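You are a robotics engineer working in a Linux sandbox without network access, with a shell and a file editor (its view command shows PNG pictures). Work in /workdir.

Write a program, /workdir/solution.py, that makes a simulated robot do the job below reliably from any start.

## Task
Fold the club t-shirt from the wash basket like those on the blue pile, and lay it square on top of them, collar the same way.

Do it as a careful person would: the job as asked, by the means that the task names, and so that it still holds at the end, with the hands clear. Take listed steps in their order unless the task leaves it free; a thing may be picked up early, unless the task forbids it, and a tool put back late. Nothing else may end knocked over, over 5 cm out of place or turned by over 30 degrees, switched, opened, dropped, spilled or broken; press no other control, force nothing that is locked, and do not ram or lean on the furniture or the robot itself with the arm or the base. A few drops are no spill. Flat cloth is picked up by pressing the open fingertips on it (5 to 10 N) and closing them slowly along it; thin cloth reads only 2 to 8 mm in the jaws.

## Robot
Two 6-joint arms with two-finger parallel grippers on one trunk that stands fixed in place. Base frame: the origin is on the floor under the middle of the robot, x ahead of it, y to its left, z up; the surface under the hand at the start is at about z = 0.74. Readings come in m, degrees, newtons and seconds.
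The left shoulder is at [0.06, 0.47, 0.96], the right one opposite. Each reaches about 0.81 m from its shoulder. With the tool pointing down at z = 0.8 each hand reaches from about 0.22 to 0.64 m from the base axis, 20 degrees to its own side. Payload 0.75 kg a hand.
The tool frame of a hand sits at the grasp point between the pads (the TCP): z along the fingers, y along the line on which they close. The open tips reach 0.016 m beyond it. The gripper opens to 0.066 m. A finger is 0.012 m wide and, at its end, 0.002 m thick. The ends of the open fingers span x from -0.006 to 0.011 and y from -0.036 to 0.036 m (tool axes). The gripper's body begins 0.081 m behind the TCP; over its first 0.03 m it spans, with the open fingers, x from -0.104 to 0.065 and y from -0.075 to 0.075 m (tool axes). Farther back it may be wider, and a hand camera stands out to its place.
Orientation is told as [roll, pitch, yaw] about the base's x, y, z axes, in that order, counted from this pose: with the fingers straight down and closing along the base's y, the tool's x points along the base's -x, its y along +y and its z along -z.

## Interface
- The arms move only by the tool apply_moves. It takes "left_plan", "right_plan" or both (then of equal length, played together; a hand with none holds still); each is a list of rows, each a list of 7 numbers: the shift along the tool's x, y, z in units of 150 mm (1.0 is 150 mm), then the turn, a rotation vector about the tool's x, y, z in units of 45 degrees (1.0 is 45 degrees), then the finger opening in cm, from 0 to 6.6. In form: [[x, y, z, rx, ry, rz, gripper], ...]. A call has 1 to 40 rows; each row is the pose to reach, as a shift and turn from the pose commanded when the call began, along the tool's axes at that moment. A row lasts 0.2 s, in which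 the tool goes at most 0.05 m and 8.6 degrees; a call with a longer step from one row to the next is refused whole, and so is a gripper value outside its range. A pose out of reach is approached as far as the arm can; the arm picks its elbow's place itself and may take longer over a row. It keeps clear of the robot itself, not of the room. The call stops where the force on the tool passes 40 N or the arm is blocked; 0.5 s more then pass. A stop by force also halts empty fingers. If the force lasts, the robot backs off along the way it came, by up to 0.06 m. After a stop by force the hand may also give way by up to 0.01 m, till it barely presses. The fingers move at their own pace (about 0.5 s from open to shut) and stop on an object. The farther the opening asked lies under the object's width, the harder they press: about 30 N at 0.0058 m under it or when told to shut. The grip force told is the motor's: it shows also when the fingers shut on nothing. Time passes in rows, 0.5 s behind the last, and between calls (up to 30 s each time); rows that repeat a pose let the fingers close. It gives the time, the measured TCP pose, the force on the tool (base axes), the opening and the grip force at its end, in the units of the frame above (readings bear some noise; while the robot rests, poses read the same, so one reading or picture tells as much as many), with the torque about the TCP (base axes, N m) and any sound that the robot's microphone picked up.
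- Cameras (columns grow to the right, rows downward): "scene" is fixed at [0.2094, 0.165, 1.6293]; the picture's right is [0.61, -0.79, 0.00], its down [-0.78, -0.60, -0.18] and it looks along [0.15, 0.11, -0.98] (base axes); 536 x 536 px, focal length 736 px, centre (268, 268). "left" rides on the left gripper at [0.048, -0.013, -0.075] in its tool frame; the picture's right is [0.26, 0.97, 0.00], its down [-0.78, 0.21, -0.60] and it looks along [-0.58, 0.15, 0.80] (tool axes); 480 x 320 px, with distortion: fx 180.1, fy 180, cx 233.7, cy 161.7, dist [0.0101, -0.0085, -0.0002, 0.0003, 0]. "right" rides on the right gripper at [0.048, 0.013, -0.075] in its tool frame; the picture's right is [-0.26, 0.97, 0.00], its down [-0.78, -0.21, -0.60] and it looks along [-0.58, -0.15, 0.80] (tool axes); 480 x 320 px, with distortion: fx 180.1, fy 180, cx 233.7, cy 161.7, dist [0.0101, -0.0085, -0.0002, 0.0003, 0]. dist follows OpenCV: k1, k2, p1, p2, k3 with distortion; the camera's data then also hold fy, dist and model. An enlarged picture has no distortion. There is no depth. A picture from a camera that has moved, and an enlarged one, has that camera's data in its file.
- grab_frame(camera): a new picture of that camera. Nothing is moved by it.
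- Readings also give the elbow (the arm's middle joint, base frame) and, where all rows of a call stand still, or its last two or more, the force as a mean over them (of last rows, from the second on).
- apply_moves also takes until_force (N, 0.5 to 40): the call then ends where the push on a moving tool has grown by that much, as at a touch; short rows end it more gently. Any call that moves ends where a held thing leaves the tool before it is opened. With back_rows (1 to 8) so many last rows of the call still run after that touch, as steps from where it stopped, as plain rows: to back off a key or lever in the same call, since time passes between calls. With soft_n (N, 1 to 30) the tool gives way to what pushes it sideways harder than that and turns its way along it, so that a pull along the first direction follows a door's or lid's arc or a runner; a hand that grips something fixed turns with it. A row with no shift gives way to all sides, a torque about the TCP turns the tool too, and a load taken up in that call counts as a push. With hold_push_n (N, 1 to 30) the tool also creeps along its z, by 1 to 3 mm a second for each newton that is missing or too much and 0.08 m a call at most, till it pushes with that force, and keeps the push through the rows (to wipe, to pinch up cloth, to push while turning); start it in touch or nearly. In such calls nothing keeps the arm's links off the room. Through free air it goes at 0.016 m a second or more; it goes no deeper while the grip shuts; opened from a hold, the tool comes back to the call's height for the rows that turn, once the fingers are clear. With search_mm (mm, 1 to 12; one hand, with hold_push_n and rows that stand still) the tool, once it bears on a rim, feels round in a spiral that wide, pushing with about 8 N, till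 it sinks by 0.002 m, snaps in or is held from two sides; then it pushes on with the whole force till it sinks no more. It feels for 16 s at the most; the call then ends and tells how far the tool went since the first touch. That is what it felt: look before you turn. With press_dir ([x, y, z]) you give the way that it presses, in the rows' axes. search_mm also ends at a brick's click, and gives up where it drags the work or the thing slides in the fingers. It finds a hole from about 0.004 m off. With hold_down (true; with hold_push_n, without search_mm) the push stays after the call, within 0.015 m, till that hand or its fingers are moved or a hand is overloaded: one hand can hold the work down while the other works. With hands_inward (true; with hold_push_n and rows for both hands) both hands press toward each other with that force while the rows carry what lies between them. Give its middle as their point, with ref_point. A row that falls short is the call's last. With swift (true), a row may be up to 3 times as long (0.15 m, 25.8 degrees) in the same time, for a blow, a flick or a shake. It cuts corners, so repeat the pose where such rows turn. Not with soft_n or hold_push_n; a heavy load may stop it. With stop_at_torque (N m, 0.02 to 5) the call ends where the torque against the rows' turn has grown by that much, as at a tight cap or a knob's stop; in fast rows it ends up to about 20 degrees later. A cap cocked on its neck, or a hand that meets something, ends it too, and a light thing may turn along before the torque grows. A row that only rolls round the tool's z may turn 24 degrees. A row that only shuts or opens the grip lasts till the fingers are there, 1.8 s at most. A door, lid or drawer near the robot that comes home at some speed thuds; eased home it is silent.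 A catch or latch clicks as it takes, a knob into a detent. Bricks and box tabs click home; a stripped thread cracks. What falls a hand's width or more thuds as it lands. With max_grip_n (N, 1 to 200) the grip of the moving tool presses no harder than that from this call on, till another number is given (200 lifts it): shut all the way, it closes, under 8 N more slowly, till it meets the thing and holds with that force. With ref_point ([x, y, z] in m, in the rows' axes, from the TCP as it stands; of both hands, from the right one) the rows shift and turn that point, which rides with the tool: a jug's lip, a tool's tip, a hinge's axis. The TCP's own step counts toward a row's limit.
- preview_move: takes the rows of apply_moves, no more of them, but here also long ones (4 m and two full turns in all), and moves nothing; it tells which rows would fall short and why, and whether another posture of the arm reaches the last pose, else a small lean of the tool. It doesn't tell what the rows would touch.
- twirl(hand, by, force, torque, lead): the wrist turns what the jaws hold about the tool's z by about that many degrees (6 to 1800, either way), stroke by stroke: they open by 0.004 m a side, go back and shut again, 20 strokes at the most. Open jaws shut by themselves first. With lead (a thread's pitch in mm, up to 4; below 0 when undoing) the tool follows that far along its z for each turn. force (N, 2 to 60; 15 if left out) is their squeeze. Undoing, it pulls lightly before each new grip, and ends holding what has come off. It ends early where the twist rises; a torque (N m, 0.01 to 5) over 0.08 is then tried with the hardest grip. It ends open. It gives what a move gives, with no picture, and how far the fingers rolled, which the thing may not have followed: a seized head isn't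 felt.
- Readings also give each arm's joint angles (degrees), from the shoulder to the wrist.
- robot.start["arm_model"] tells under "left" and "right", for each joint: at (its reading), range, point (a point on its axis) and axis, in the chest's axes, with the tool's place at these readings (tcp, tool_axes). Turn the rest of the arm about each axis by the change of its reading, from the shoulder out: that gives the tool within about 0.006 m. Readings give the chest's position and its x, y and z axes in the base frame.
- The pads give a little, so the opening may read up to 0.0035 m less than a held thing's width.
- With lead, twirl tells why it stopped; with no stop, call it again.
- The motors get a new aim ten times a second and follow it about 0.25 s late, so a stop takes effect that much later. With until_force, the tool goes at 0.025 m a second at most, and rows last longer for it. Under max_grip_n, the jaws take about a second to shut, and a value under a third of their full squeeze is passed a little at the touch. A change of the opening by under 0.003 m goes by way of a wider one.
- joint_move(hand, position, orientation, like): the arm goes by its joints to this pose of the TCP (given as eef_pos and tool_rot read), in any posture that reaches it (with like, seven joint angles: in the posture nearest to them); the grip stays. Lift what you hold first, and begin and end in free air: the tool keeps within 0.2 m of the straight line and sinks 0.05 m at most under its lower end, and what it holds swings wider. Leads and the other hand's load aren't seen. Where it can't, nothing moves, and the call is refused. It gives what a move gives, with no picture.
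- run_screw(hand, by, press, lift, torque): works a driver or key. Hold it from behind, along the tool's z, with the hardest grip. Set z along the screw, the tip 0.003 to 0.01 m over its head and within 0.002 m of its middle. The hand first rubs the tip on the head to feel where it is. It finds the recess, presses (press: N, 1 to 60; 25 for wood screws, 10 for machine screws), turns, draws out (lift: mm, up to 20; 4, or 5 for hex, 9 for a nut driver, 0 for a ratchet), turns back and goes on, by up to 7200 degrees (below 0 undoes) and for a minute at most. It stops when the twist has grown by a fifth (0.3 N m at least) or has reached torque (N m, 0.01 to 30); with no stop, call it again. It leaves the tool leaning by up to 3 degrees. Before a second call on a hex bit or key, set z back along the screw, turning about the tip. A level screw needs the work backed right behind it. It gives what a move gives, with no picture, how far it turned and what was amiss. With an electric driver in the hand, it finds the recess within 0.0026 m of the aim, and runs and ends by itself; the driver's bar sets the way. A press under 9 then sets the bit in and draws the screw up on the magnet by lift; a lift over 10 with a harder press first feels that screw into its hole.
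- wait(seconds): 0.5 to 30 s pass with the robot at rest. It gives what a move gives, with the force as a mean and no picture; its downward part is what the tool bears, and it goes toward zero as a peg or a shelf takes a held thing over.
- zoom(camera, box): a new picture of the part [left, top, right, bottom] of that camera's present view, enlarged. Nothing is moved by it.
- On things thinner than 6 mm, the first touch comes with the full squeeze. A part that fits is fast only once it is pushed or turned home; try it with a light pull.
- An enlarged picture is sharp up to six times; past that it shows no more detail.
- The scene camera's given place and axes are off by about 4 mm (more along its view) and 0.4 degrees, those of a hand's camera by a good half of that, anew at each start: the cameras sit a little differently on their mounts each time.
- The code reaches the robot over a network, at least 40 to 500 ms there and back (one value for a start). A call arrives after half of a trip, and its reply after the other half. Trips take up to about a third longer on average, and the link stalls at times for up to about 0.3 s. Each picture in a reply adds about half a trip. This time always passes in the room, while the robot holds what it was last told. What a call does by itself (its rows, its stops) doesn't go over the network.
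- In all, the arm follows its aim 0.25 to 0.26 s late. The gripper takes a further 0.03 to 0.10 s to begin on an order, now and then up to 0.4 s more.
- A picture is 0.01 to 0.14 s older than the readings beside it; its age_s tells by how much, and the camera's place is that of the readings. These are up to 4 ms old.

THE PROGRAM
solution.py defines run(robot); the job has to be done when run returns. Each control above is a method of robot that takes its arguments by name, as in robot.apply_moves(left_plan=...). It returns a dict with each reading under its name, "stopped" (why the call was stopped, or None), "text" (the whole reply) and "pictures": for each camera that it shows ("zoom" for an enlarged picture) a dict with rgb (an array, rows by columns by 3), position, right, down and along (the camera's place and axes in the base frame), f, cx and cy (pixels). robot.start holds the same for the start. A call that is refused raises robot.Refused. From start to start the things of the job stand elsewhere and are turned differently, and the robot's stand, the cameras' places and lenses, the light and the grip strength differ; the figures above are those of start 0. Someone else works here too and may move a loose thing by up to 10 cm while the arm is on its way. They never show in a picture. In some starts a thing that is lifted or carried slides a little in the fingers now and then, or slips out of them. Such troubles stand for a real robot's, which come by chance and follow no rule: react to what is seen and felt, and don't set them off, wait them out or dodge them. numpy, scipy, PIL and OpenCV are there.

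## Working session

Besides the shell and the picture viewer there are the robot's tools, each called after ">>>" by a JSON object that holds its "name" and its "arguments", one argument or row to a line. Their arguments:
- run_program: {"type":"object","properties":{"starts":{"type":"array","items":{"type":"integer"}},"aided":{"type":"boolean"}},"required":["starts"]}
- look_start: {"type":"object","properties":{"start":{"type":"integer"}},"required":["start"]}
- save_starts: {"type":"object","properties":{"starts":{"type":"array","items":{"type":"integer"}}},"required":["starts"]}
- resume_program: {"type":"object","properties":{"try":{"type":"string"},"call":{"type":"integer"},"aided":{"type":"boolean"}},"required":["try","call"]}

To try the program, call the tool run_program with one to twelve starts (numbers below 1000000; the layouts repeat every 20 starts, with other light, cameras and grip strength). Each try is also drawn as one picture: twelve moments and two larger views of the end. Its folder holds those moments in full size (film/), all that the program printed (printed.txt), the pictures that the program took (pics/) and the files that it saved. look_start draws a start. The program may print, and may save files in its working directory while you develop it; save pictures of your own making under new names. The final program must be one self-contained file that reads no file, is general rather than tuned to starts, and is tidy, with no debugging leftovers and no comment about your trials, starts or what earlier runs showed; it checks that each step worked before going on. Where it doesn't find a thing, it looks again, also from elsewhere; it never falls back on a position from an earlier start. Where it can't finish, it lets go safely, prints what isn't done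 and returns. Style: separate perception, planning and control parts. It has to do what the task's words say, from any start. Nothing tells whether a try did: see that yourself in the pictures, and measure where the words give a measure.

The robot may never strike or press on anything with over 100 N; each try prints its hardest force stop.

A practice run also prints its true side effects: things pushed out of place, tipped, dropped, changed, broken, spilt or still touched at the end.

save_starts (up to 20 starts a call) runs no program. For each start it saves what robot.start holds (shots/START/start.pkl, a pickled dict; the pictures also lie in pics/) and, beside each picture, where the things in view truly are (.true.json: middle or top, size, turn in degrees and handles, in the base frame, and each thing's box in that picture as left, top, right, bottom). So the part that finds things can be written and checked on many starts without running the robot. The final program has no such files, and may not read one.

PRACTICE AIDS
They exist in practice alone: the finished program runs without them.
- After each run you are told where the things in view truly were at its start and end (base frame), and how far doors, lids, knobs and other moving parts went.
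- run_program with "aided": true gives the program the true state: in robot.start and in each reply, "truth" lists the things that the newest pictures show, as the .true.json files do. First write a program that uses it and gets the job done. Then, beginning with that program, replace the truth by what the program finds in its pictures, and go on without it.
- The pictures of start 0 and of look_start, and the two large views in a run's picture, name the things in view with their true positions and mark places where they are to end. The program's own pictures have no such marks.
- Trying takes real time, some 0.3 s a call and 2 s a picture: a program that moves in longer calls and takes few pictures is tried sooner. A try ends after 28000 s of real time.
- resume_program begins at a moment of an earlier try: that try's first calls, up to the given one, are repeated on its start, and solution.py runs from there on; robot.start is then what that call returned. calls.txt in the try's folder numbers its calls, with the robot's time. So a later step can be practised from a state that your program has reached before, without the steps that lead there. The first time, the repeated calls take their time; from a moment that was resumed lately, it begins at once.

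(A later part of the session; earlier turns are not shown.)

```bash
cd /workdir && cat src/c_planning.py
```

```text
# =============================================================================
# Planning
# =============================================================================

OPEN, SHUT = 6.6, 0.0


class OutOfReach(Setback):
    pass


class Pose(NamedTuple):
    """Place, axes and finger opening (cm) of a hand; as a goal, None keeps a value."""
    p: np.ndarray = None
    axes: np.ndarray = None
    opening: float = None


class Grip(NamedTuple):
    """Where and how to pinch: the fingers close square to `yaw`, give or take `slack`.

    They press with `force` on cloth that lies `height` over the table, and should gather `bulk`.
    """
    xy: np.ndarray
    yaw: float
    opening: float = 3.6
    slack: int = 40
    tilt: float = 0.0
    force: float = 6.0
    height: float = 0.0
    bulk: float = 0.0


class Move(NamedTuple):
    """A way to open the shirt further or to fold it: its kind, and the grips from left to right."""
    name: str
    grips: tuple
    way: int = -1


class Kinematics:
    """What one arm can reach."""

    UPPER_ARM, FOREARM, HAND, ELBOW_OFFSET = 0.3059, 0.300, 0.1997, 11.25
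    RANGE = np.array([[-175, 175], [-104, 70], [20, 178], [-120, 120], [8, 126], [-175, 175]])
    BODY = np.array([[x, y, z] for z in (-0.08, -0.12)
                     for x, y in ((0, 0.075), (0, -0.075), (-0.104, 0), (0.08, 0.03), (0.08, -0.03))])

    def __init__(self, hand):
        self.shoulder = np.array([0.06, 0.47 if hand == 'left' else -0.47, 0.96])
        self.wall = np.inf

    def azimuth(self, p):
        return bearing(p[:2] - self.shoulder[:2])

    def radius(self, p):
        return length(p[:2] - self.shoulder[:2])

    def sag(self, p):
        """How far the hand stays under its aim while the arm rises or draws in."""
        return 0.062 * self.radius(p) - 0.008

    def pose(self, q, opening=None):
        waist = turn(UP, q[0])
        upper = waist @ turn([0, 1, 0], q[1] + self.ELBOW_OFFSET)
        fore = waist @ turn([0, 1, 0], q[1] + q[2])
        axes = fore @ turn(UP, q[3]) @ turn([0, 1, 0], q[4]) @ turn(UP, q[5])
        links = self.UPPER_ARM * upper + self.FOREARM * fore + self.HAND * axes
        return Pose(self.shoulder + links @ UP, axes, opening)

    def joints(self, p, axes):
        wrist = p - self.HAND * axes[:, 2] - self.shoulder
        span, a, b = length(wrist), self.UPPER_ARM, self.FOREARM
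        if not 0.1 < span < a + b - 0.002:
            return None
        pitch = bearing([wrist[2], length(wrist[:2])])
        upper = pitch - np.degrees(np.arccos((a * a + span ** 2 - b * b) / (2 * a * span)))
        fore = pitch + np.degrees(np.arccos((b * b + span ** 2 - a * a) / (2 * b * span)))
        m = (turn(UP, bearing(wrist)) @ turn([0, 1, 0], fore)).T @ axes
        upper -= self.ELBOW_OFFSET
        return np.array([bearing(wrist), upper, fore - upper, bearing(m[:2, 2]),
                         bearing([m[2, 2], length(m[:2, 2])]), bearing([-m[2, 0], m[2, 1]])])

    def allows(self, p, axes, spare=3):
        q = self.joints(p, axes)
        return q is not None and np.all(q > self.RANGE[:, 0] + spare * np.array([1, 1, 2, 3, 2, 1])) \
            and np.all(q < self.RANGE[:, 1] - spare * np.array([1, 1, 1, 3, 1, 1]))

    def clear(self, p, axes):
        """Whether the gripper's body keeps off the robot's stand and the wall."""
        x, _, z = (p + self.BODY @ axes.T).T
        return not np.any((x < 0.19) & (z < TABLE_Z + 0.12)) and max(x.max(), p[0]) < self.wall

    def lean(self, p, axes):
        """These axes, leant no more than it takes to reach the point."""
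        if self.allows(p, axes):
            return axes
        azimuth = self.azimuth(p)
        tilts = [t for t in range(-40, 150, 3) if self.allows(p, pointing(azimuth, t))]
        if tilts:
            pivot = np.cross(axes[:, 2], pointing(azimuth, np.median(tilts))[:, 2])
            for degrees in range(130):
                if self.allows(p, turn(pivot, degrees) @ axes):
                    return turn(pivot, degrees) @ axes
        raise OutOfReach(f'{p.round(2)} is out of reach')

    def level(self, p, yaw, slack=0, tilt=0.0):
        """Axes with a level closing line, as near to the yaw and tilt as the reach allows."""
        options = [(d, t) for d in range(-slack, slack + 1, 5) for t in range(-42, 43, 2)]
        for d, t in sorted(options, key=lambda o: 2 * o[0] ** 2 + (o[1] - tilt) ** 2):
            axes = pointing(yaw + d, t)
            if self.allows(p, axes, 6) and self.allows(p + 0.05 * UP, axes, 5) and self.clear(p, axes):
                return axes
        raise OutOfReach(f'{p.round(2)} is out of reach')

    def outward(self, xy, yaw):
        """Of the two yaws with the same closing line, the one that faces away from the shoulder."""
        return self.azimuth(xy) + wrap(yaw - self.azimuth(xy), 180)

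    def grip_axes(self, grip):
        return self.level(at(grip.xy, 0.016), grip.yaw, grip.slack, grip.tilt)

    def line(self, start, goal, count):
        """So many poses along the straight line to the goal."""
        p, axes, opening = (old if new is None else new for old, new in zip(start, goal))
        swing = Rotation.from_matrix(start.axes.T @ self.lean(p, axes)).as_rotvec()
        poses = []
        for share in np.arange(1, count + 1) / count:
            point = start.p + share * (p - start.p)
            turned = start.axes @ cv2.Rodrigues(share * swing)[0]
            poses.append(Pose(point, self.lean(point, turned), opening))
        return poses

    def sweep(self, start, goal, step, degrees):
        """Poses along an even motion of the joints to the goal."""
        first, last = self.joints(start.p, self.lean(*start[:2])), self.joints(*goal[:2])
        opening = start.opening if goal.opening is None else goal.opening
        for count in range(1, 80):
            poses = [self.pose(q, opening) for q in np.linspace(first, last, count + 1)[1:]]
            if coarseness([start] + poses, step, degrees) <= 1:
                return poses
        raise OutOfReach('no smooth way leads there')


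def coarseness(poses, step, degrees):
    return max(max(length(b.p - a.p) / step, angle_between(a.axes, b.axes) / degrees)
               for a, b in zip(poses, poses[1:]))


def tip_drop(axes, opening):
    """How far the lowest point of the fingertips lies under the grasp point."""
    tips = [[x, y * opening / 200, 0.016] for x in (-0.006, 0.006) for y in (-1, 1)]
    return -np.min(tips @ axes[2])


REST = {'left': Pose(at((0.25, 0.60), 0.33), pointing(30), 3.6),
        'right': Pose(at((0.30, -0.45), 0.36), pointing(0), OPEN)}
OVERVIEW_JOINTS = (76, -19, 32, 0, 106, 142)


def lookout_joints(kinematics, xy):
    """Joints that hold the right camera high, seeing across the table between open fingers."""
    return np.clip(kinematics.azimuth(np.array([0.5, xy[1]])) + 13, -35, 55), -14, 32, 0, 97, 163


def both(left_xy, toward, span, left_height, right_height=None, roll=0.0):
    """Poses of two hands that hold cloth between them, `toward` leading from left to right."""
    right_height = left_height if right_height is None else right_height
    right_xy = left_xy + np.sqrt(span ** 2 - (right_height - left_height) ** 2) * heading(toward)
    rolled = turn([*heading(toward), 0], roll)
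    return (Pose(at(left_xy, left_height), rolled @ pointing(toward, 15)),
            Pose(at(right_xy, right_height), rolled @ pointing(toward + 180, 15)))


def flaws(folded, pile):
    """What is amiss with a folded shirt, each as a share of what can be let pass."""
    if folded.emblem is None:
        return {'emblem not on top': np.inf}
    along, aside = np.abs(folded.emblem.xy - EMBLEM)
    found = {'wrong width': abs(folded.wide - pile.wide) / 0.017,
             'collar off the middle': aside / 0.016,
             'collar off the end': along / 0.02,
             'askew': abs(folded.emblem.yaw) / 7,
             'wrinkled': folded.wrinkled / 2e-4,
             'sticking out': folded.bulge / 0.013}
    if folded.long < Planner.SHORTEST_STRIP:
        found.update({'wrong length': abs(folded.long - pile.long) / 0.018, 'not square': folded.dent / 0.016})
    return found


class Planner:
    """Chooses grips and paths from what has been seen; it moves nothing."""

    DRAG_BEARING, LAY_BEARING, STRIP_BEARING = 100, -77, -100
    TUCK, SHORTEST_STRIP = 0.092, 0.29
    THICK_END = np.array([-0.055, 0.02])
    BASKET_WALL = (-BASKET_SIZE[0] / 2 + 0.002, 0.0)

    def __init__(self, left, right, table):
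        self.left, self.right, self.table = left, right, table
        left.wall = right.wall = table.near + 0.59
        self.work_y = min(table.left - 0.03, 0.12)
        self.parking = Place(np.array([table.near + 0.465, -0.65]), 0.0)

    def pinchable(self, kinematics, grip):
        """The grip, drawn in a little if it is too near the table's edge; None if it can't be made."""
        xy = np.array([max(grip.xy[0], self.table.near + 0.018), min(grip.xy[1], self.table.left - 0.018)])
        try:
            kinematics.grip_axes(grip._replace(xy=xy))
        except OutOfReach:
            return None
        return grip._replace(xy=xy) if length(xy - grip.xy) < 0.035 else None

    def basket_route(self, basket, goal):
        """The hand that takes the basket's near wall next, and the places it slides it through."""
        handover = Place(np.array([0.46, 0.0]), 0.0)
        is_left, goes_left = (p.to_table(self.BASKET_WALL)[1] > 0.055 for p in (basket, goal))
        if is_left or goes_left and length(basket.xy - handover.xy) < 0.08:
            return 'left', [goal if goes_left else handover]
        end = handover if goes_left else goal
        lane = [Place(np.array([self.parking.xy[0] - nearer, y]), 0.0) for nearer, y in ((0.09, -0.1), (0.0, -0.265))
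                if (basket.xy[1] - y) * (end.xy[1] - y) < -nearer / 3]
        return 'right', sorted(lane, key=lambda place: abs(place.xy[1] - basket.xy[1])) + [end]

    def grip_pair(self, left_xy, right_xy, opening=3.6, slack=70):
        if left_xy is None or right_xy is None:
            return None
        toward = bearing(right_xy - left_xy)
        grips = (self.pinchable(self.left, Grip(left_xy, toward, opening, slack)),
                 self.pinchable(self.right, Grip(right_xy, toward + 180, opening, slack)))
        return grips if -170 < toward < -10 and all(grips) else None

    def spreading_moves(self, lie, drawn_out):
        """The moves that can be made on the shirt as it lies, the most promising first."""
        cloth = lie.cloth
        sides = [] if lie.score + 5 * cloth.area < 0.8 or cloth.area < 0.06 else \
            sorted((1, -1), key=lambda side: -(lie.sleeve(side) + lie.flank(side) - lie.folded(side)))
        moves = [Move('fold', self.fold_grips(lie))]
        moves += [Move('side', self.grip_pair(lie.hem_corner(side), lie.free_shoulder(side)),
                       side if lie.face_up else -side) for side in sides]
        moves += [Move('ends', self.grip_pair(lie.hem_corner(side), lie.cuff_across(side))) for side in sides]
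        if drawn_out:
            first = cloth.tip(heading(self.DRAG_BEARING))
            last = cloth.edge.points[length(cloth.edge.points - first).argmax()]
            if length(last - first) > 0.39:
                moves.append(Move('ends', self.grip_pair(cloth.behind(first), cloth.behind(last))))
        trailing = 35 if drawn_out is False else self.DRAG_BEARING + 180
        points = [lie.hem_corner(side) for side in sides]
        points += [cloth.behind(tip) for tip in cloth.corners(heading(trailing))]
        for xy in (xy for xy in points if xy is not None):
            grip = Grip(xy, self.right.outward(xy, bearing(cloth.inward(xy))), 3.6, slack=60)
            moves.append(Move('drag', (self.pinchable(self.right, grip),)))
        return [move for move in moves if move.grips and all(move.grips)]

    def drag_path(self, hanging, pile):
        """From where that much cloth hangs free, down a slope that draws it out on the table."""
        end = np.array([self.table.near + 0.12, min(self.table.left - 0.06, 0.11)])
        starts = np.array([(0.64, -0.39),
                           (self.table.near + 0.2, max(pile.place.xy[1] + 0.21, -0.6))])
        start = starts[length(starts - end).argmax()]
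        end = start + min(length(end - start), hanging / 0.62) * unit(end - start)
        top, bottom = at(start, hanging + 0.08), at(end, 0.03)
        return [Pose(top, self.right.lean(top, pointing(self.right.azimuth(top)))), Pose(top - 0.06 * UP),
                Pose(bottom, self.right.lean(bottom, pointing(bearing(end - start))))]

    def lay_path(self, move, span):
        """Lift the cloth until it hangs free, then lay it out away from the robot or toward it."""
        y, sideways = self.work_y - 0.03, 0.0
        if move.name == 'side':
            span, hanging, last = np.clip(0.371, span + 0.012, span + 0.03), np.array([0.31, 0.38]), -93
        else:
            span, hanging, last = span + 0.012, np.array([0.31, 0.31]), -75
            y, sideways = min(y, 0.06), 0.05
        if move.way > 0:
            (start, first), (end, last) = (0.22, -90), (0.56, -73)
        else:
            farthest = min(self.table.near + 0.54, 0.73)
            start, first = 0.61, bearing([farthest - 0.61, -span])
            end = max(self.table.near + 0.035, 0.24)
        return [both(np.array([0.41, y]), -80, span, 0.25),
                both(np.array([start + 0.06 * move.way, y + sideways]), first, span, *hanging + 0.07),
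                both(np.array([start, y + sideways]), first, span, *hanging + 0.025),
                both(np.array([end, y]), last, span, 0.03)]

    def fold_grips(self, lie):
        """The ends of the near fold line, if the shirt lies front up and flat enough to fold."""
        flat = lie.face_up and lie.spill < 0.05 and lie.folded(-1) < 0.3 and lie.sleeve(-1) > 0.4 \
            and min(lie.collar(), lie.shoulder(-1), lie.flank(-1), lie.hem(-1)) > 0.5
        if not flat:
            return None
        return self.grip_pair(lie.bottom(-1).to_table([HEM_X + 0.018, -0.082]),
                              lie.top.to_table([-0.035, -0.085]), 4.0, slack=15)

    def thirds_path(self, span):
        """Lay the far third down going out, then the middle over it and the near third coming back."""
        end = Place(np.array([0.33, 0.0]), self.STRIP_BEARING)
        stops = [(-0.025, 0.38, 0.395, 0), (-0.015, 0.294, 0.338, 0), (0.265, 0.183, 0.199, 0),
                 (0.185, 0.146, 0.162, 5), (0.10, 0.089, 0.103, 10), (0.0, 0.032, 0.035, 10)]
        return [both(np.array([0.38, 0.02]), self.LAY_BEARING, span, 0.2)] + \
            [both(end.to_table([0, out]), end.yaw, span, *rest) for out, *rest in stops]

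    def cross_fold(self, strip, pile):
        """Grips and path that raise a line across the strip and lay it down over the part below it.

        The hem is turned under first, so that the fold in half needs no lift that would open the sides.
        """
        if strip.long > SHIRT_LENGTH - self.TUCK / 2:
            line = strip.place.shifted(self.TUCK - strip.long / 2)
            stops = [(0.015, 0.07, 1), (0.035, 0.115, 1), (-0.01, 0.094, 0.8),
                     (-0.05, 0.068, 0.5), (-0.085, 0.036, 0.3)]
        else:
            line = strip.neck.shifted(0.007 - pile.long)
            stops = [(0.0, 0.07, 1), (0.0, 0.122, 1), (-0.045, 0.112, 0.8),
                     (-0.09, 0.085, 0.5), (-0.12, 0.055, 0.3), (-0.135, 0.04, 0.3)]
        half, yaw = strip.wide / 2 - 0.019, line.yaw + 90

        def pose(kinematics, y, tilt, x, height, rising):
            xy = line.to_table([x, y])
            return Pose(at(xy, height + rising * kinematics.sag(xy)), pointing(yaw, tilt))

        grips = Grip(line.to_table([0, -half]), yaw, 5.0, 60, 25), Grip(line.to_table([0, half]), yaw, 5.0, 60, -20)
        return grips, [(pose(self.left, -half, 35, *stop), pose(self.right, half, -20, *stop)) for stop in stops]

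    def waiting_place(self, pile):
        """Where the folded shirt is out of the basket's way."""
        xy = max(self.table.near + 0.135, 0.36), max(pile.place.xy[1] + 0.245, -0.5)
        return Place(np.array(xy), pile.place.yaw)

    def waiting_route(self, packet, pile):
        start, goal = packet.place, self.waiting_place(pile)
        return [start, Place(np.array([0.43, (start.xy[1] + goal.xy[1]) / 2]), (start.yaw + goal.yaw) / 2), goal]

    def launch_place(self, packet, pile):
        """In line with the pile beyond its collar, or as near to that as the hand can reach."""
        ideal = pile.place.shifted((pile.long + packet.long) / 2 + 0.022)
        for aside in np.arange(0, 0.12, 0.005):
            place = Place(ideal.xy + [0, aside], ideal.yaw - 100 * aside)
            if self.right.radius(place.to_table(self.THICK_END)) < 0.695 \
                    and self.pinchable(self.right, self.stack_grip(place.shifted(0.006, -0.006), packet.long)):
                return place
        raise OutOfReach('there is no room behind the pile')

    def launch_route(self, packet, pile, slack):
        """The places through which the folded shirt is slid up to the pile; none if it is near enough."""
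        goal = self.launch_place(packet, pile)
        ahead, aside = np.abs(goal.to_own(packet.place.xy))
        if self.right.radius(packet.place.to_table(self.THICK_END)) > 0.68:
            slack += 1
        if max(ahead / 0.025, aside / 0.015, abs(packet.place.yaw - goal.yaw) / 5) < slack \
                and self.pinchable(self.right, self.stack_grip(packet.place, packet.long)):
            return []
        corner = [Place(np.array([goal.xy[0], packet.place.xy[1]]), goal.yaw)] if aside > 0.1 else []
        return [packet.place, *corner, goal]

    def shove_path(self, places):
        """Poses of the open right hand that take the folded shirt through the places, by its thick end."""
        places, options = [place.shifted(*self.THICK_END) for place in places], []
        for askew in (*range(-40, 41, 10), *range(140, 221, 10)):
            try:
                axes = [self.right.level(at(p.xy, 0.02), p.yaw + askew) for p in places]
            except OutOfReach:
                continue
            rolls = [self.right.joints(at(p.xy, 0.02), a)[5] for p, a in zip(places, axes)]
            if np.abs(np.diff(rolls)).max() < 150:
                options.append((sum(1 + a[2, 2] for a in axes) + 0.003 * abs(wrap(askew, 180)), axes))
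        if not options:
            raise OutOfReach('the folded shirt is out of reach')
        axes = min(options, key=lambda option: option[0])[1]
        return [Pose(at(p.xy, tip_drop(a, OPEN)), a, OPEN) for p, a in zip(places, axes)]

    @staticmethod
    def stack_grip(place, long):
        return Grip(place.to_table([0.035 - long / 2, 0]), place.yaw - 90, 4.5, 30, force=11.0, bulk=0.0063)

    def stack_path(self, packet, pile, axes):
        """Draw the folded shirt by its fold edge over the pile's collar and down on its far end."""
        start = pile.place.to_own(self.stack_grip(packet.place, packet.long).xy)
        end = 0.028 - packet.long / 2
        swing = -0.25 * start[1]
        stops = [(start[0] - 0.012, 0.5 * start[1], 0.102, 1), (0.097, 0.6 * swing, 0.114, 1),
                 (0.017, swing, 0.122, 1), (end + 0.048, 0.6 * swing, 0.117, 0.5),
                 (end, 0.2 * swing, 0.094, 0.25), (end, 0.2 * swing, 0.076, 0.25)]
        axes = turn(UP, pile.place.yaw - packet.place.yaw) @ axes
        poses = []
        for x, y, height, rising in stops:
            xy = pile.place.to_table([x, y])
            poses.append(Pose(at(xy, height + rising * self.right.sag(xy)), axes))
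        return poses

    def retrieving_grip(self, loose, pile):
        """Where to pinch the shirt that lies on the pile, or with the part `loose` beside it."""
        cells = [] if loose is None else loose.cells[~pile.holds(loose.cells, 0.055)][::25]
        for xy in sorted(cells, key=lambda xy: length(xy - loose.centre)):
            grip = Grip(xy, self.right.azimuth(xy), 4.5)
            if self.right.radius(xy) < 0.7 and self.pinchable(self.right, grip):
                return grip
        return Grip(pile.place.xy, self.right.azimuth(pile.place.xy), 4.5, height=PILE + 0.012)

    def retrieving_path(self, pile):
        """Lift the shirt free of the pile and heap it up out of the basket's way."""
        xy = self.waiting_place(pile).xy
        return [Pose(p, self.right.lean(p, pointing(self.right.azimuth(p))))
                for p in (at(xy, 0.5), at(xy, 0.3), at(xy + [-0.03, 0.04], 0.05))]
```

```bash
cd /workdir && cat src/e_job.py src/z_debug.py
```

```text
# =============================================================================
# The job
# =============================================================================


class Job:
    """Each step looks first, acts on what it sees, and names the step that comes next."""

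    MOST_STEPS, MOST_MISSES, MOST_FOLDS = 110, 8, 7

    def __init__(self, robot):
        self.hands = Hands(robot)
        self.table = self.plan = self.pile = self.packet = self.basket = self.basket_home = None
        self.basket_away = False
        self.shirt_xy = self.shirt_yaw = None
        self.drawn_out = False
        self.misses = self.folds = self.cross_folds = self.shoves = 0
        self.undone = 'the shirt is not folded on the pile'

    def run(self):
        if self.work(dbg_resume(self) or self.survey) or True: return log('END', _dbg.get('clock'), self.undone)  #DBG
        self.work(self.survey)
        if self.basket_away:
            self.packet = None
            self.work(self.return_basket)
        if self.undone:
            print(f'Not done: {self.undone}.')
        if self.basket_away:
            print('Not done: the basket is not back in its place.')

    def work(self, step):
        """Take step after step. One that meets a setback is taken again, with empty hands."""
        self.misses = 0
        for _ in range(self.MOST_STEPS):
            if dbg_step(self, step): return  #DBG
            try:
                step, self.misses = step(), 0
            except Setback as setback:
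                print(f'{step.__name__}: {setback}'[:100])
                log('SETBACK', setback)  #DBG
                self.misses += 1
                self.let_go()
            if step is None or self.misses > self.MOST_MISSES:
                return

    def let_go(self):
        """Put down whatever is still held, and lift the hands clear."""
        hands = self.hands
        for arm in hands.arms * 2:
            try:
                if arm.holding and arm.p[2] > TABLE_Z + 0.14:
                    low = at((0.4, self.plan.work_y - 0.1), 0.04)
                    other = hands.left if arm is hands.right else hands.right
                    if not other.holding:
                        hands.travel({other: REST[other.hand]})
                    else:
                        low = at(arm.p, 0.04)
                    hands.move({arm: [Pose(low)]})
                if arm.p[2] <= TABLE_Z + 0.14:
                    hands.move({arm: [arm.raised(0.01)]})
                    hands.release([arm], max(arm.told.opening, 4.0))
            except Setback as setback:
                print(f'letting go: {setback}'[:100])

    # --- looking ---

    def look(self, xy=None):
        """A view from high up: of the middle of the table, or of its part about a point."""
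        right = self.hands.right
        joints = OVERVIEW_JOINTS if xy is None else lookout_joints(right.kinematics, xy)
        self.hands.travel({self.hands.left: REST['left'], right: right.kinematics.pose(joints, OPEN)})
        return register(self.hands.view('right'), self.table, self.basket)

    def views(self, xy):
        """Views to search through, beginning with the best one for a point."""
        overview_first = xy is None or xy[1] > -0.33
        spots = [None, xy] if overview_first else [xy, None]
        for spot in spots + [(0.5, y) for y in (-0.45, -0.75, -0.1)]:
            try:
                yield self.look(spot)
            except Setback as setback:
                print(f'looking: {setback}'[:100])

    def enlarged(self, view, xy):
        closer = self.hands.view('right', view.box_around(xy))
        closer.correct(view.correction)
        return closer

    def see_shirt(self, thickness):
        best = None
        for view in self.views(self.shirt_xy):
            for cloth in find_cloths(view, self.table, thickness, self.pile)[:1]:
                closer = self.enlarged(view, cloth.cells[::9])
                cloth = (find_cloths(closer, self.table, thickness, self.pile) + [cloth])[0]
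                cloth.view = closer  #DBG
                if best is None or cloth.area > best.area:
                    best = cloth
                if cloth.hidden_edge < 0.12:
                    self.shirt_xy = cloth.centre
                    return cloth
        if best is None:
            raise Setback('the shirt is not in sight')
        return best

    def see_pile(self, thickness=PILE):
        """Measure the pile: the cloth that lies nearest to where it is expected."""
        expected = np.array([0.4, self.table.left - 0.95]) if self.pile is None else self.pile.place.xy

        def found(view):
            cloths = find_cloths(view, self.table, thickness)
            cloth = min(cloths, key=lambda cloth: cloth.distance(expected), default=None)
            return cloth if cloth and cloth.distance(expected) < 0.3 and cloth.hidden_edge < 0.08 else None

        for view in self.views(expected):
            cloth = found(view)
            if cloth:
                closer = self.enlarged(view, cloth.cells[::9])
                pile = Folded(found(closer) or cloth, self.pile and self.pile.place.yaw)
                show_folded('pile' if thickness == PILE else 'top', closer, pile, self.pile)  #DBG
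                if pile.emblem or self.pile:
                    return pile
        raise Setback('the pile is not in sight')

    def see_packet_and_pile(self):
        """Find both again in one view, so that their places agree; tells whether the packet was there."""
        things = self.packet, self.pile
        for view in self.views(self.pile.place.xy):
            if all(thing.follow(view, self.table) for thing in things):
                closer = self.enlarged(view, np.vstack([t.neck.to_table(t.outline.points) for t in things]))
                for thing in things:
                    thing.follow(closer, self.table)
                show_pair(closer, *things)  #DBG
                return True
        return False

    def faults(self, folded):
        """The flaws that are worth folding anew for; the more folds were made, the fewer are."""
        log('NOTE', ', '.join(f'{k} {v:.1f}' for k, v in flaws(folded, self.pile).items() if v > 0.75) or 'fine')  #DBG
        if LOOSE: return [name for name, share in flaws(folded, self.pile).items() if share > LOOSE]  #DBG
        return [name for name, share in flaws(folded, self.pile).items() if share > 0.88 + 0.12 * self.folds]

    def see_basket(self):
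        for view in self.views(self.basket.xy):
            basket = find_basket(view, self.basket.xy, 0.22)
            show('basket', view, Patch.around(self.basket.xy, 0.32, 0.0025), None, [basket.to_table(basket_rim())] if basket else [], h=0.06)  #DBG
            if basket:
                self.basket = basket
                return view
        raise Setback('the basket is not in sight')

    # --- the basket ---

    def slide_basket(self, goal):
        """Slide the basket by its near wall as far toward the goal as one hand can."""
        hands = self.hands
        hand, route = self.plan.basket_route(self.basket, goal)
        arm = getattr(hands, hand)
        wall = at(self.basket.to_table(Planner.BASKET_WALL), 0.042)
        axes = arm.kinematics.level(wall, self.basket.yaw + (90 if hand == 'right' else -90), 10)
        hands.hover({arm: Pose(wall, axes, 5.0)}, 0.06)
        if not self.basket_away:
            now = find_basket(hands.view('scene'), self.basket.xy) or self.basket
            if length(now.xy - self.basket.xy) > 0.012 or abs(now.yaw - self.basket.yaw) > 6:
                self.basket = self.basket_home = now
                raise Setback('the basket has been moved')
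        lag = arm.lag
        hands.move({arm: [Pose(wall - lag), Pose(opening=SHUT)]}, 0.025)
        if not arm.holding:
            raise Setback("the basket's wall was missed")
        self.basket_away = True
        poses = [Pose(at(place.to_table(Planner.BASKET_WALL), 0.05) - lag,
                      turn(UP, place.yaw - self.basket.yaw) @ axes) for place in [self.basket] + route]
        try:
            hands.move({arm: poses + [Pose(poses[-1].p - 0.008 * UP)]}, 0.035)
        finally:
            self.basket = Place(arm.p[:2], route[-1].yaw).shifted(-Planner.BASKET_WALL[0])
        hands.release([arm], 3.5)

    # --- the steps ---

    def survey(self):
        hands = self.hands
        lookout = lookout_joints(hands.right.kinematics, (0.5, -0.7))
        hands.travel({hands.left: REST['left'], hands.right: hands.right.kinematics.pose(lookout, OPEN)})
        view = hands.view('scene')
        self.table = find_table(view)
        self.plan = Planner(hands.left.kinematics, hands.right.kinematics, self.table)
        heaps = find_cloths(view, self.table, PILE)
        self.shirt_xy = heaps[0].centre if heaps else np.array([self.table.near + 0.25, self.table.left - 0.25])
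        self.basket = find_basket(view, self.shirt_xy)
        if self.basket is None:
            self.basket = Place(self.shirt_xy, 0.0)
            self.see_basket()
        self.basket_home = self.basket
        self.pile = self.see_pile()
        log(self.table)  #DBG
        return self.park_basket

    def park_basket(self):
        if self.basket_away or self.misses:
            self.see_basket()
        if not self.basket_away:
            self.basket_home = self.basket
        if length(self.basket.xy - self.plan.parking.xy) < 0.05:
            self.shirt_xy = self.basket.xy
            return self.spread
        self.slide_basket(self.plan.parking)
        return self.park_basket

    def take_out(self, cloth):
        """Grasp the top of the heap in the basket and draw it out over the table."""
        hands, arm = self.hands, self.hands.right
        xy = self.basket.to_table(np.clip(self.basket.to_own(cloth.centre), -0.05, 0.05))
        top = Pose(at(xy, 0.07), arm.kinematics.level(at(xy, 0.07), 0, 60), 6.0)
        hands.hover({arm: top}, 0.06)
        for deeper in (0, 0.02, 0.036):
            hands.move({arm: [Pose(top.p - deeper * UP, opening=6.0), Pose(opening=SHUT)]}, 0.025)
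            if arm.holding:
                return hands.drag(arm, self.plan.drag_path(0.3, self.pile))
        raise Setback('the shirt in the basket was missed')

    def spread(self):
        """One move toward a shirt that lies flat, front up, with its hem to the left."""
        hands, plan = self.hands, self.plan
        cloth = self.see_shirt(FLAT)
        self.shirt_xy = None
        if np.all(np.abs(self.basket.to_own(cloth.centre)) < BASKET_SIZE / 2):
            self.drawn_out = None
            self.take_out(cloth)
            return self.spread
        lie = read_lie(cloth)
        moves = plan.spreading_moves(lie, self.drawn_out)
        if not moves:
            raise OutOfReach('the shirt is out of reach')
        move = moves[self.misses // 2 % len(moves)]
        show_lie(self, lie, move)  #DBG
        hands.pinch(dict(zip(hands.arms[::-1], move.grips[::-1])), cloth)
        self.drawn_out = move.name == 'drag'
        if move.name == 'drag':
            hands.drag(hands.right, plan.drag_path(0.5, self.pile))
        elif move.name == 'fold':
            hands.lay(plan.thirds_path(hands.span + 0.012), 0.03, 4.0, 0.01)
            self.folds, self.cross_folds, self.shirt_yaw = self.folds + 1, 0, Planner.STRIP_BEARING
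            return self.fold_across
        else:
            hands.lay(plan.lay_path(move, hands.span))
        return self.spread

    def fold_across(self):
        """Shorten the strip by a fold; once it is as short as the pile, slide it out of the basket's way."""
        hands = self.hands
        folded = Folded(self.see_shirt(STRIP if self.cross_folds < 2 else PACKET), self.shirt_yaw)
        show_folded('strip' if folded.long > 0.29 else 'packet', folded.cloth.view, folded)  #DBG
        self.shirt_yaw = folded.place.yaw
        if self.faults(folded) or self.cross_folds > 3:
            return self.spread
        if folded.long < Planner.SHORTEST_STRIP:
            self.packet, self.shoves = folded, 0
            self.shove(self.plan.waiting_route(folded, self.pile))
            return self.return_basket
        grips, path = self.plan.cross_fold(folded, self.pile)
        shifts = hands.pinch(dict(zip(hands.arms, grips)), folded.cloth)
        path = [[pose._replace(p=pose.p + shift) for pose, shift in zip(pair, shifts)] for pair in path]
        hands.lay(path, 0.03, 4.0, 0.01, -0.035 * folded.place.axes[0])
        self.cross_folds += 1
        return self.fold_across

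    def shove(self, places):
        arm, path = self.hands.right, self.plan.shove_path(places)
        self.hands.bear_on(path[0])
        try:
            self.hands.shove(path)
        finally:
            turned = wrap(bearing(arm.axes[:2, 1]) - bearing(path[0].axes[:2, 1]))
            self.packet.place = Place(arm.p[:2], places[0].yaw + turned).shifted(*-Planner.THICK_END)
            self.shirt_xy, self.shirt_yaw = self.packet.place

    def return_basket(self):
        self.see_basket()
        if length(self.basket.xy - self.basket_home.xy) < 0.025 and abs(self.basket.yaw - self.basket_home.yaw) < 12:
            self.basket_away = False
            return self.packet and self.stack
        self.slide_basket(self.basket_home)
        return self.return_basket

    def stack(self):
        """Slide the folded shirt up to the pile's collar; once it is in line, draw it onto the pile."""
        hands, arm, packet = self.hands, self.hands.right, self.packet
        if not self.see_packet_and_pile():
            return self.inspect
        route = self.plan.launch_route(packet, self.pile, 0.5 * (1 + self.shoves + self.misses))
        if route:
            self.shove(route)
            self.shoves += 1
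            return self.stack
        shift, = hands.pinch({arm: self.plan.stack_grip(packet.place, packet.long)}, packet.cloth)
        path = self.plan.stack_path(packet, self.pile, arm.told.axes)
        hands.move({arm: [pose._replace(p=pose.p + shift) for pose in path]})
        hands.release([arm], 5.5)
        return self.inspect

    def inspect(self):
        """Check that the shirt lies neatly on the pile."""
        faults = ['not in sight'] if self.misses else self.faults(self.see_pile(STACK))
        if faults and self.folds < self.MOST_FOLDS:
            return self.start_over
        self.undone = faults and 'the shirt does not lie neatly on the pile (' + ', '.join(faults) + ')'
        return None

    def start_over(self):
        """Take the shirt away from the pile, to spread and fold it anew."""
        hands, arm = self.hands, self.hands.right
        view = self.look(self.pile.place.xy)
        loose = find_cloths(view, self.table, PILE, self.pile)
        grip = self.plan.retrieving_grip(loose[0] if loose else None, self.pile)
        for cloth in find_cloths(view, self.table, PILE)[:1]:
            hands.pinch({arm: grip}, cloth)
            hands.drag(arm, self.plan.retrieving_path(self.pile))
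        self.packet, self.drawn_out = None, None
        self.see_basket()
        return self.park_basket


def run(robot):
    Job(robot).run()
import time as _time
_dbg = {'file': None, 'n': 0}
np.set_printoptions(precision=3, suppress=True, linewidth=250, legacy='1.25')
def log(*a):
    if _dbg['file'] is None: _dbg['file'] = open('log.txt', 'w')
    print(*a, file=_dbg['file'], flush=True)
def lie_text(l):
    f = lambda g: f'{g(-1):.1f}/{g(1):.1f}'
    return f'sc {l.score:.2f}={l.parts[0]:.2f}-{l.parts[1]:.2f} sp {l.spill:.2f} yaw {l.place.yaw:.0f} up {int(l.face_up)} A {l.cloth.area:.3f}|co {l.collar():.1f} sh {f(l.shoulder)} sl {f(l.sleeve)}|fl {f(l.flank)} he {f(l.hem)}'
def draw(view, patch, cloth=None, shapes=(), marks=(), text='', h=0.004):
    c, seen = view.top(patch, h)
    im = np.ascontiguousarray((215 * np.clip(c, 0, 1.2) ** 0.8 * (0.45 + 0.55 * seen[..., None])).clip(0, 255).astype(np.uint8)[::-1, ::-1])
    px = lambda p: (int(round(im.shape[1] - 1 - (p[1] - patch.low[1]) / patch.cell)), int(round(im.shape[0] - 1 - (p[0] - patch.low[0]) / patch.cell)))
    if cloth is not None:
        for p in cloth.edge.points: cv2.circle(im, px(p), 0, (0, 255, 0), -1)
    for s in shapes:
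        for p in s: cv2.circle(im, px(p), 1, (255, 0, 0), -1)
    for k, p in enumerate(marks): cv2.circle(im, px(p), 4, ((255, 255, 0), (255, 0, 255))[k % 2], 2)
    for k, t in enumerate(text.split('|')):
        cv2.putText(im, t, (2, 11 + 12 * k), 0, 0.38, (255, 255, 255), 3); cv2.putText(im, t, (2, 11 + 12 * k), 0, 0.38, (0, 0, 0), 1)
    return im
def show(name, *a, **k):
    _dbg['n'] += 1
    cv2.imwrite(f"d{_dbg['n']:03d}_{name}.png", draw(*a, **k)[..., ::-1])
WORK = Patch((0.17, -0.52), (0.77, 0.18), 0.0025)
import pickle as _pickle, os as _os, copy as _copy
def note_truth(reply):
    for t in reply.get('truth') or []:
        if t['name'].startswith('blue club'): _dbg['truth'] = t
def truth_text():
    t = _dbg.get('truth')
    return f"TRUE {t['own_corners']} neck {t['neck']} top {t['top_z']} box {[c[:2] for c in t.get('corners', [])]}" if t else ''
def label_truth(im, patch):
    t = _dbg.get('truth')
    if t:
        for n, p in zip(('H0', 'H1', 'S2', 'S3', 'N'), t['own_corners'] + [t['neck']]):
            q = (int(im.shape[1] - 1 - (p[1] - patch.low[1]) / patch.cell), int(im.shape[0] - 1 - (p[0] - patch.low[0]) / patch.cell))
            cv2.circle(im, q, 2, (0, 0, 0), -1); cv2.putText(im, n, (q[0] + 3, q[1] - 2), 0, 0.36, (0, 0, 0), 1)
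def show(name, view, patch, *a, **k):
    _dbg['n'] += 1
    im = draw(view, patch, *a, **k)
    if name not in ('close', 'basket', 'pile'): label_truth(im, patch)
    cv2.imwrite(f"d{_dbg['n']:03d}_{name}.png", im[..., ::-1])
def dump(name, view, table):
    d = dict(view.__dict__); d['colour'] = np.float16(d['colour'])
    _pickle.dump(dict(view=d, table=table._asdict(), truth=_dbg.get('truth')), open(f"d{_dbg['n']:03d}_{name}.pkl", 'wb'))
def show_lie(job, lie, move):
    act = move.name.upper() + (f'{move.way:+d}' if move.name == 'side' else '')
    log('LIE', act, lie_text(lie), truth_text())
    show('lie', lie.cloth.view, WORK, None, [lie.outline.points[::2]], [g.xy for g in move.grips], f'|{act} {lie.score:.2f} A {lie.cloth.area:.3f} up {int(lie.face_up)}')
    dump('lie', lie.cloth.view, job.table)
def show_folded(name, view, f, other=None):
    em = f.emblem and f'{((f.emblem.xy - EMBLEM) * 1000).round().astype(int)} {f.emblem.yaw:.0f}'
    text = f'|{name} {f.place.xy} {f.place.yaw:.1f}|L {f.long:.3f} W {f.wide:.3f} b {f.bulge:.3f} d {f.dent:.3f}|em {em} wr {f.wrinkled * 1e4:.1f}'
    log('FOLDED', text, truth_text() if name != 'pile' else '')
    r = 0.26 if name == 'strip' else 0.182
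    show(name, view, Patch(f.place.xy - [r, r * 16 / 13], f.place.xy + [r - 1e-6, r * 16 / 13 - 1e-6], r / 130), f.cloth, [g.neck.to_table(g.outline.points) for g in (f, other) if g], [], text, f.cloth.cover.thickness)
    dump(name, view, _dbg['job'].table)
def show_pair(view, packet, pile):
    own = pile.place.to_own(packet.place.xy)
    log('NOTE', f'rel {(own * 1000).round().astype(int)} {packet.place.yaw - pile.place.yaw:.1f}'); log(truth_text())
    c = (packet.place.xy + pile.place.xy) / 2
    show('pair', view, Patch(c - [.26, .32], c + [.26 - 1e-6, .32 - 1e-6], .002), None, [g.neck.to_table(g.outline.points) for g in (packet, pile)], [], f'|{own} {packet.place.yaw - pile.place.yaw:.1f}', .02)
    dump('pair', view, _dbg['job'].table)
LOOSE = @LOOSE@
STOP_BEFORE = @STOP@
MAX_CLOCK = @CLOCK@
RESUME = @RESUME@
def _plain(v):
    if isinstance(v, Place): return ('Place', v.xy, v.yaw)
    if isinstance(v, Table): return ('Table', v._asdict())
    if isinstance(v, Folded): return ('Folded', {k: _plain(x) for k, x in v.__dict__.items() if k != 'cloth'})
    return v
def _unplain(v):
    if isinstance(v, tuple) and v and isinstance(v[0], str):
        if v[0] == 'Place': return Place(*v[1:])
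        if v[0] == 'Table': return Table(v[1]['near'], v[1]['left'])
        if v[0] == 'Folded':
            f = Folded.__new__(Folded); f.__dict__.update({k: _unplain(x) for k, x in v[1].items()}); return f
    return v
def dbg_step(job, step):
    clock = _dbg.get('clock', 0); _dbg['job'] = job
    log(f'STEP {step.__name__} at {clock}')
    st = {k: _plain(v) for k, v in job.__dict__.items() if k not in ('hands', 'plan')}
    _dbg.setdefault('states', []).append((clock, step.__name__, st, [(tuple(a.told), a.table_offset) for a in job.hands.arms]))
    _pickle.dump(_dbg['states'], open('states.pkl', 'wb'))
    return step.__name__ in STOP_BEFORE or clock > MAX_CLOCK
def dbg_shot(hands):
    if RESUME and _dbg['states'][-1][1] in ('stack', 'xx'):
        for c in ('left', 'right', 'scene'): hands.robot.grab_frame(camera=c)
def dbg_resume(job):
    if not RESUME: return None
    clock = job.hands.robot.start['clock']
    c, name, st, arms = min(_pickle.load(open(RESUME + '/states.pkl', 'rb')), key=lambda s: abs(s[0] - clock))
    log('resumed', clock, c, name); _dbg['clock'] = clock
    job.__dict__.update({k: _unplain(v) for k, v in st.items()})
    for a, (told, off) in zip(job.hands.arms, arms): a.told, a.table_offset = Pose(*told), off
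    job.plan = Planner(job.hands.left.kinematics, job.hands.right.kinematics, job.table)
    if not isinstance(job.pile.emblem, Place):
        job.pile.__dict__.pop('neck'); job.pile.emblem = Place(EMBLEM, 0.0); job.pile.thickness = PILE
        job.shirt_yaw, job.folds, job.cross_folds = job.packet_yaw or -100, 1, 2 * (name == 'turn_packet')
    return getattr(job, {'halve': 'fold_across', 'turn_packet': 'fold_across'}.get(name, name))
```

```bash
cd /workdir; ls dev runs | head -120
```

```text
dev:
__pycache__
at.py
build.py
ctl.py
e2.py
e3.py
e4.py
e5.py
e6.py
ex.py
gaps.py
kin.py
lg.sh
mkdata.py
mock.py
mock2.py
mont.py
pairs.py
rb.py
show.sh
sub.py
sum.py
t1.py
t2.py
t3.py
t4.py
t5.py
t6.py
t7.py
t8.py
top.py
vis.py

runs:
002_start1
003_start0
004_start0
005_start0
006_start0
007_start0
007_start1
007_start10
007_start12
007_start15
007_start17
007_start18
007_start19
007_start2
007_start3
007_start5
007_start7
008_start25
008_start45
008_start5
008_start65
009_start25
009_start45
009_start5
009_start65
010_start5
011_start5
012_start5
013_start5
014_start1
014_start18
014_start5
015_start0
015_start10
015_start18
015_start2
015_start3
015_start5
016_start12
016_start15
016_start2
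016_start3
016_start5
016_start7
017_start12
018_start12
019_start12
020_start12
021_start12
022_start12
023_start12
024_start12
025_start12
026_start12
027_start12
028_start12
029_start12
030_start12
031_start12
032_start12
033_start12
034_start12
035_start12
036_start12
037_start12
038_start12
039_start12
040_start12
041_start12
042_start12
043_start12
044_start12
045_start100
045_start101
045_start102
045_start103
045_start104
045_start105
045_start106
045_start107
045_start108
045_start109
045_start110
045_start111
046_start112
```

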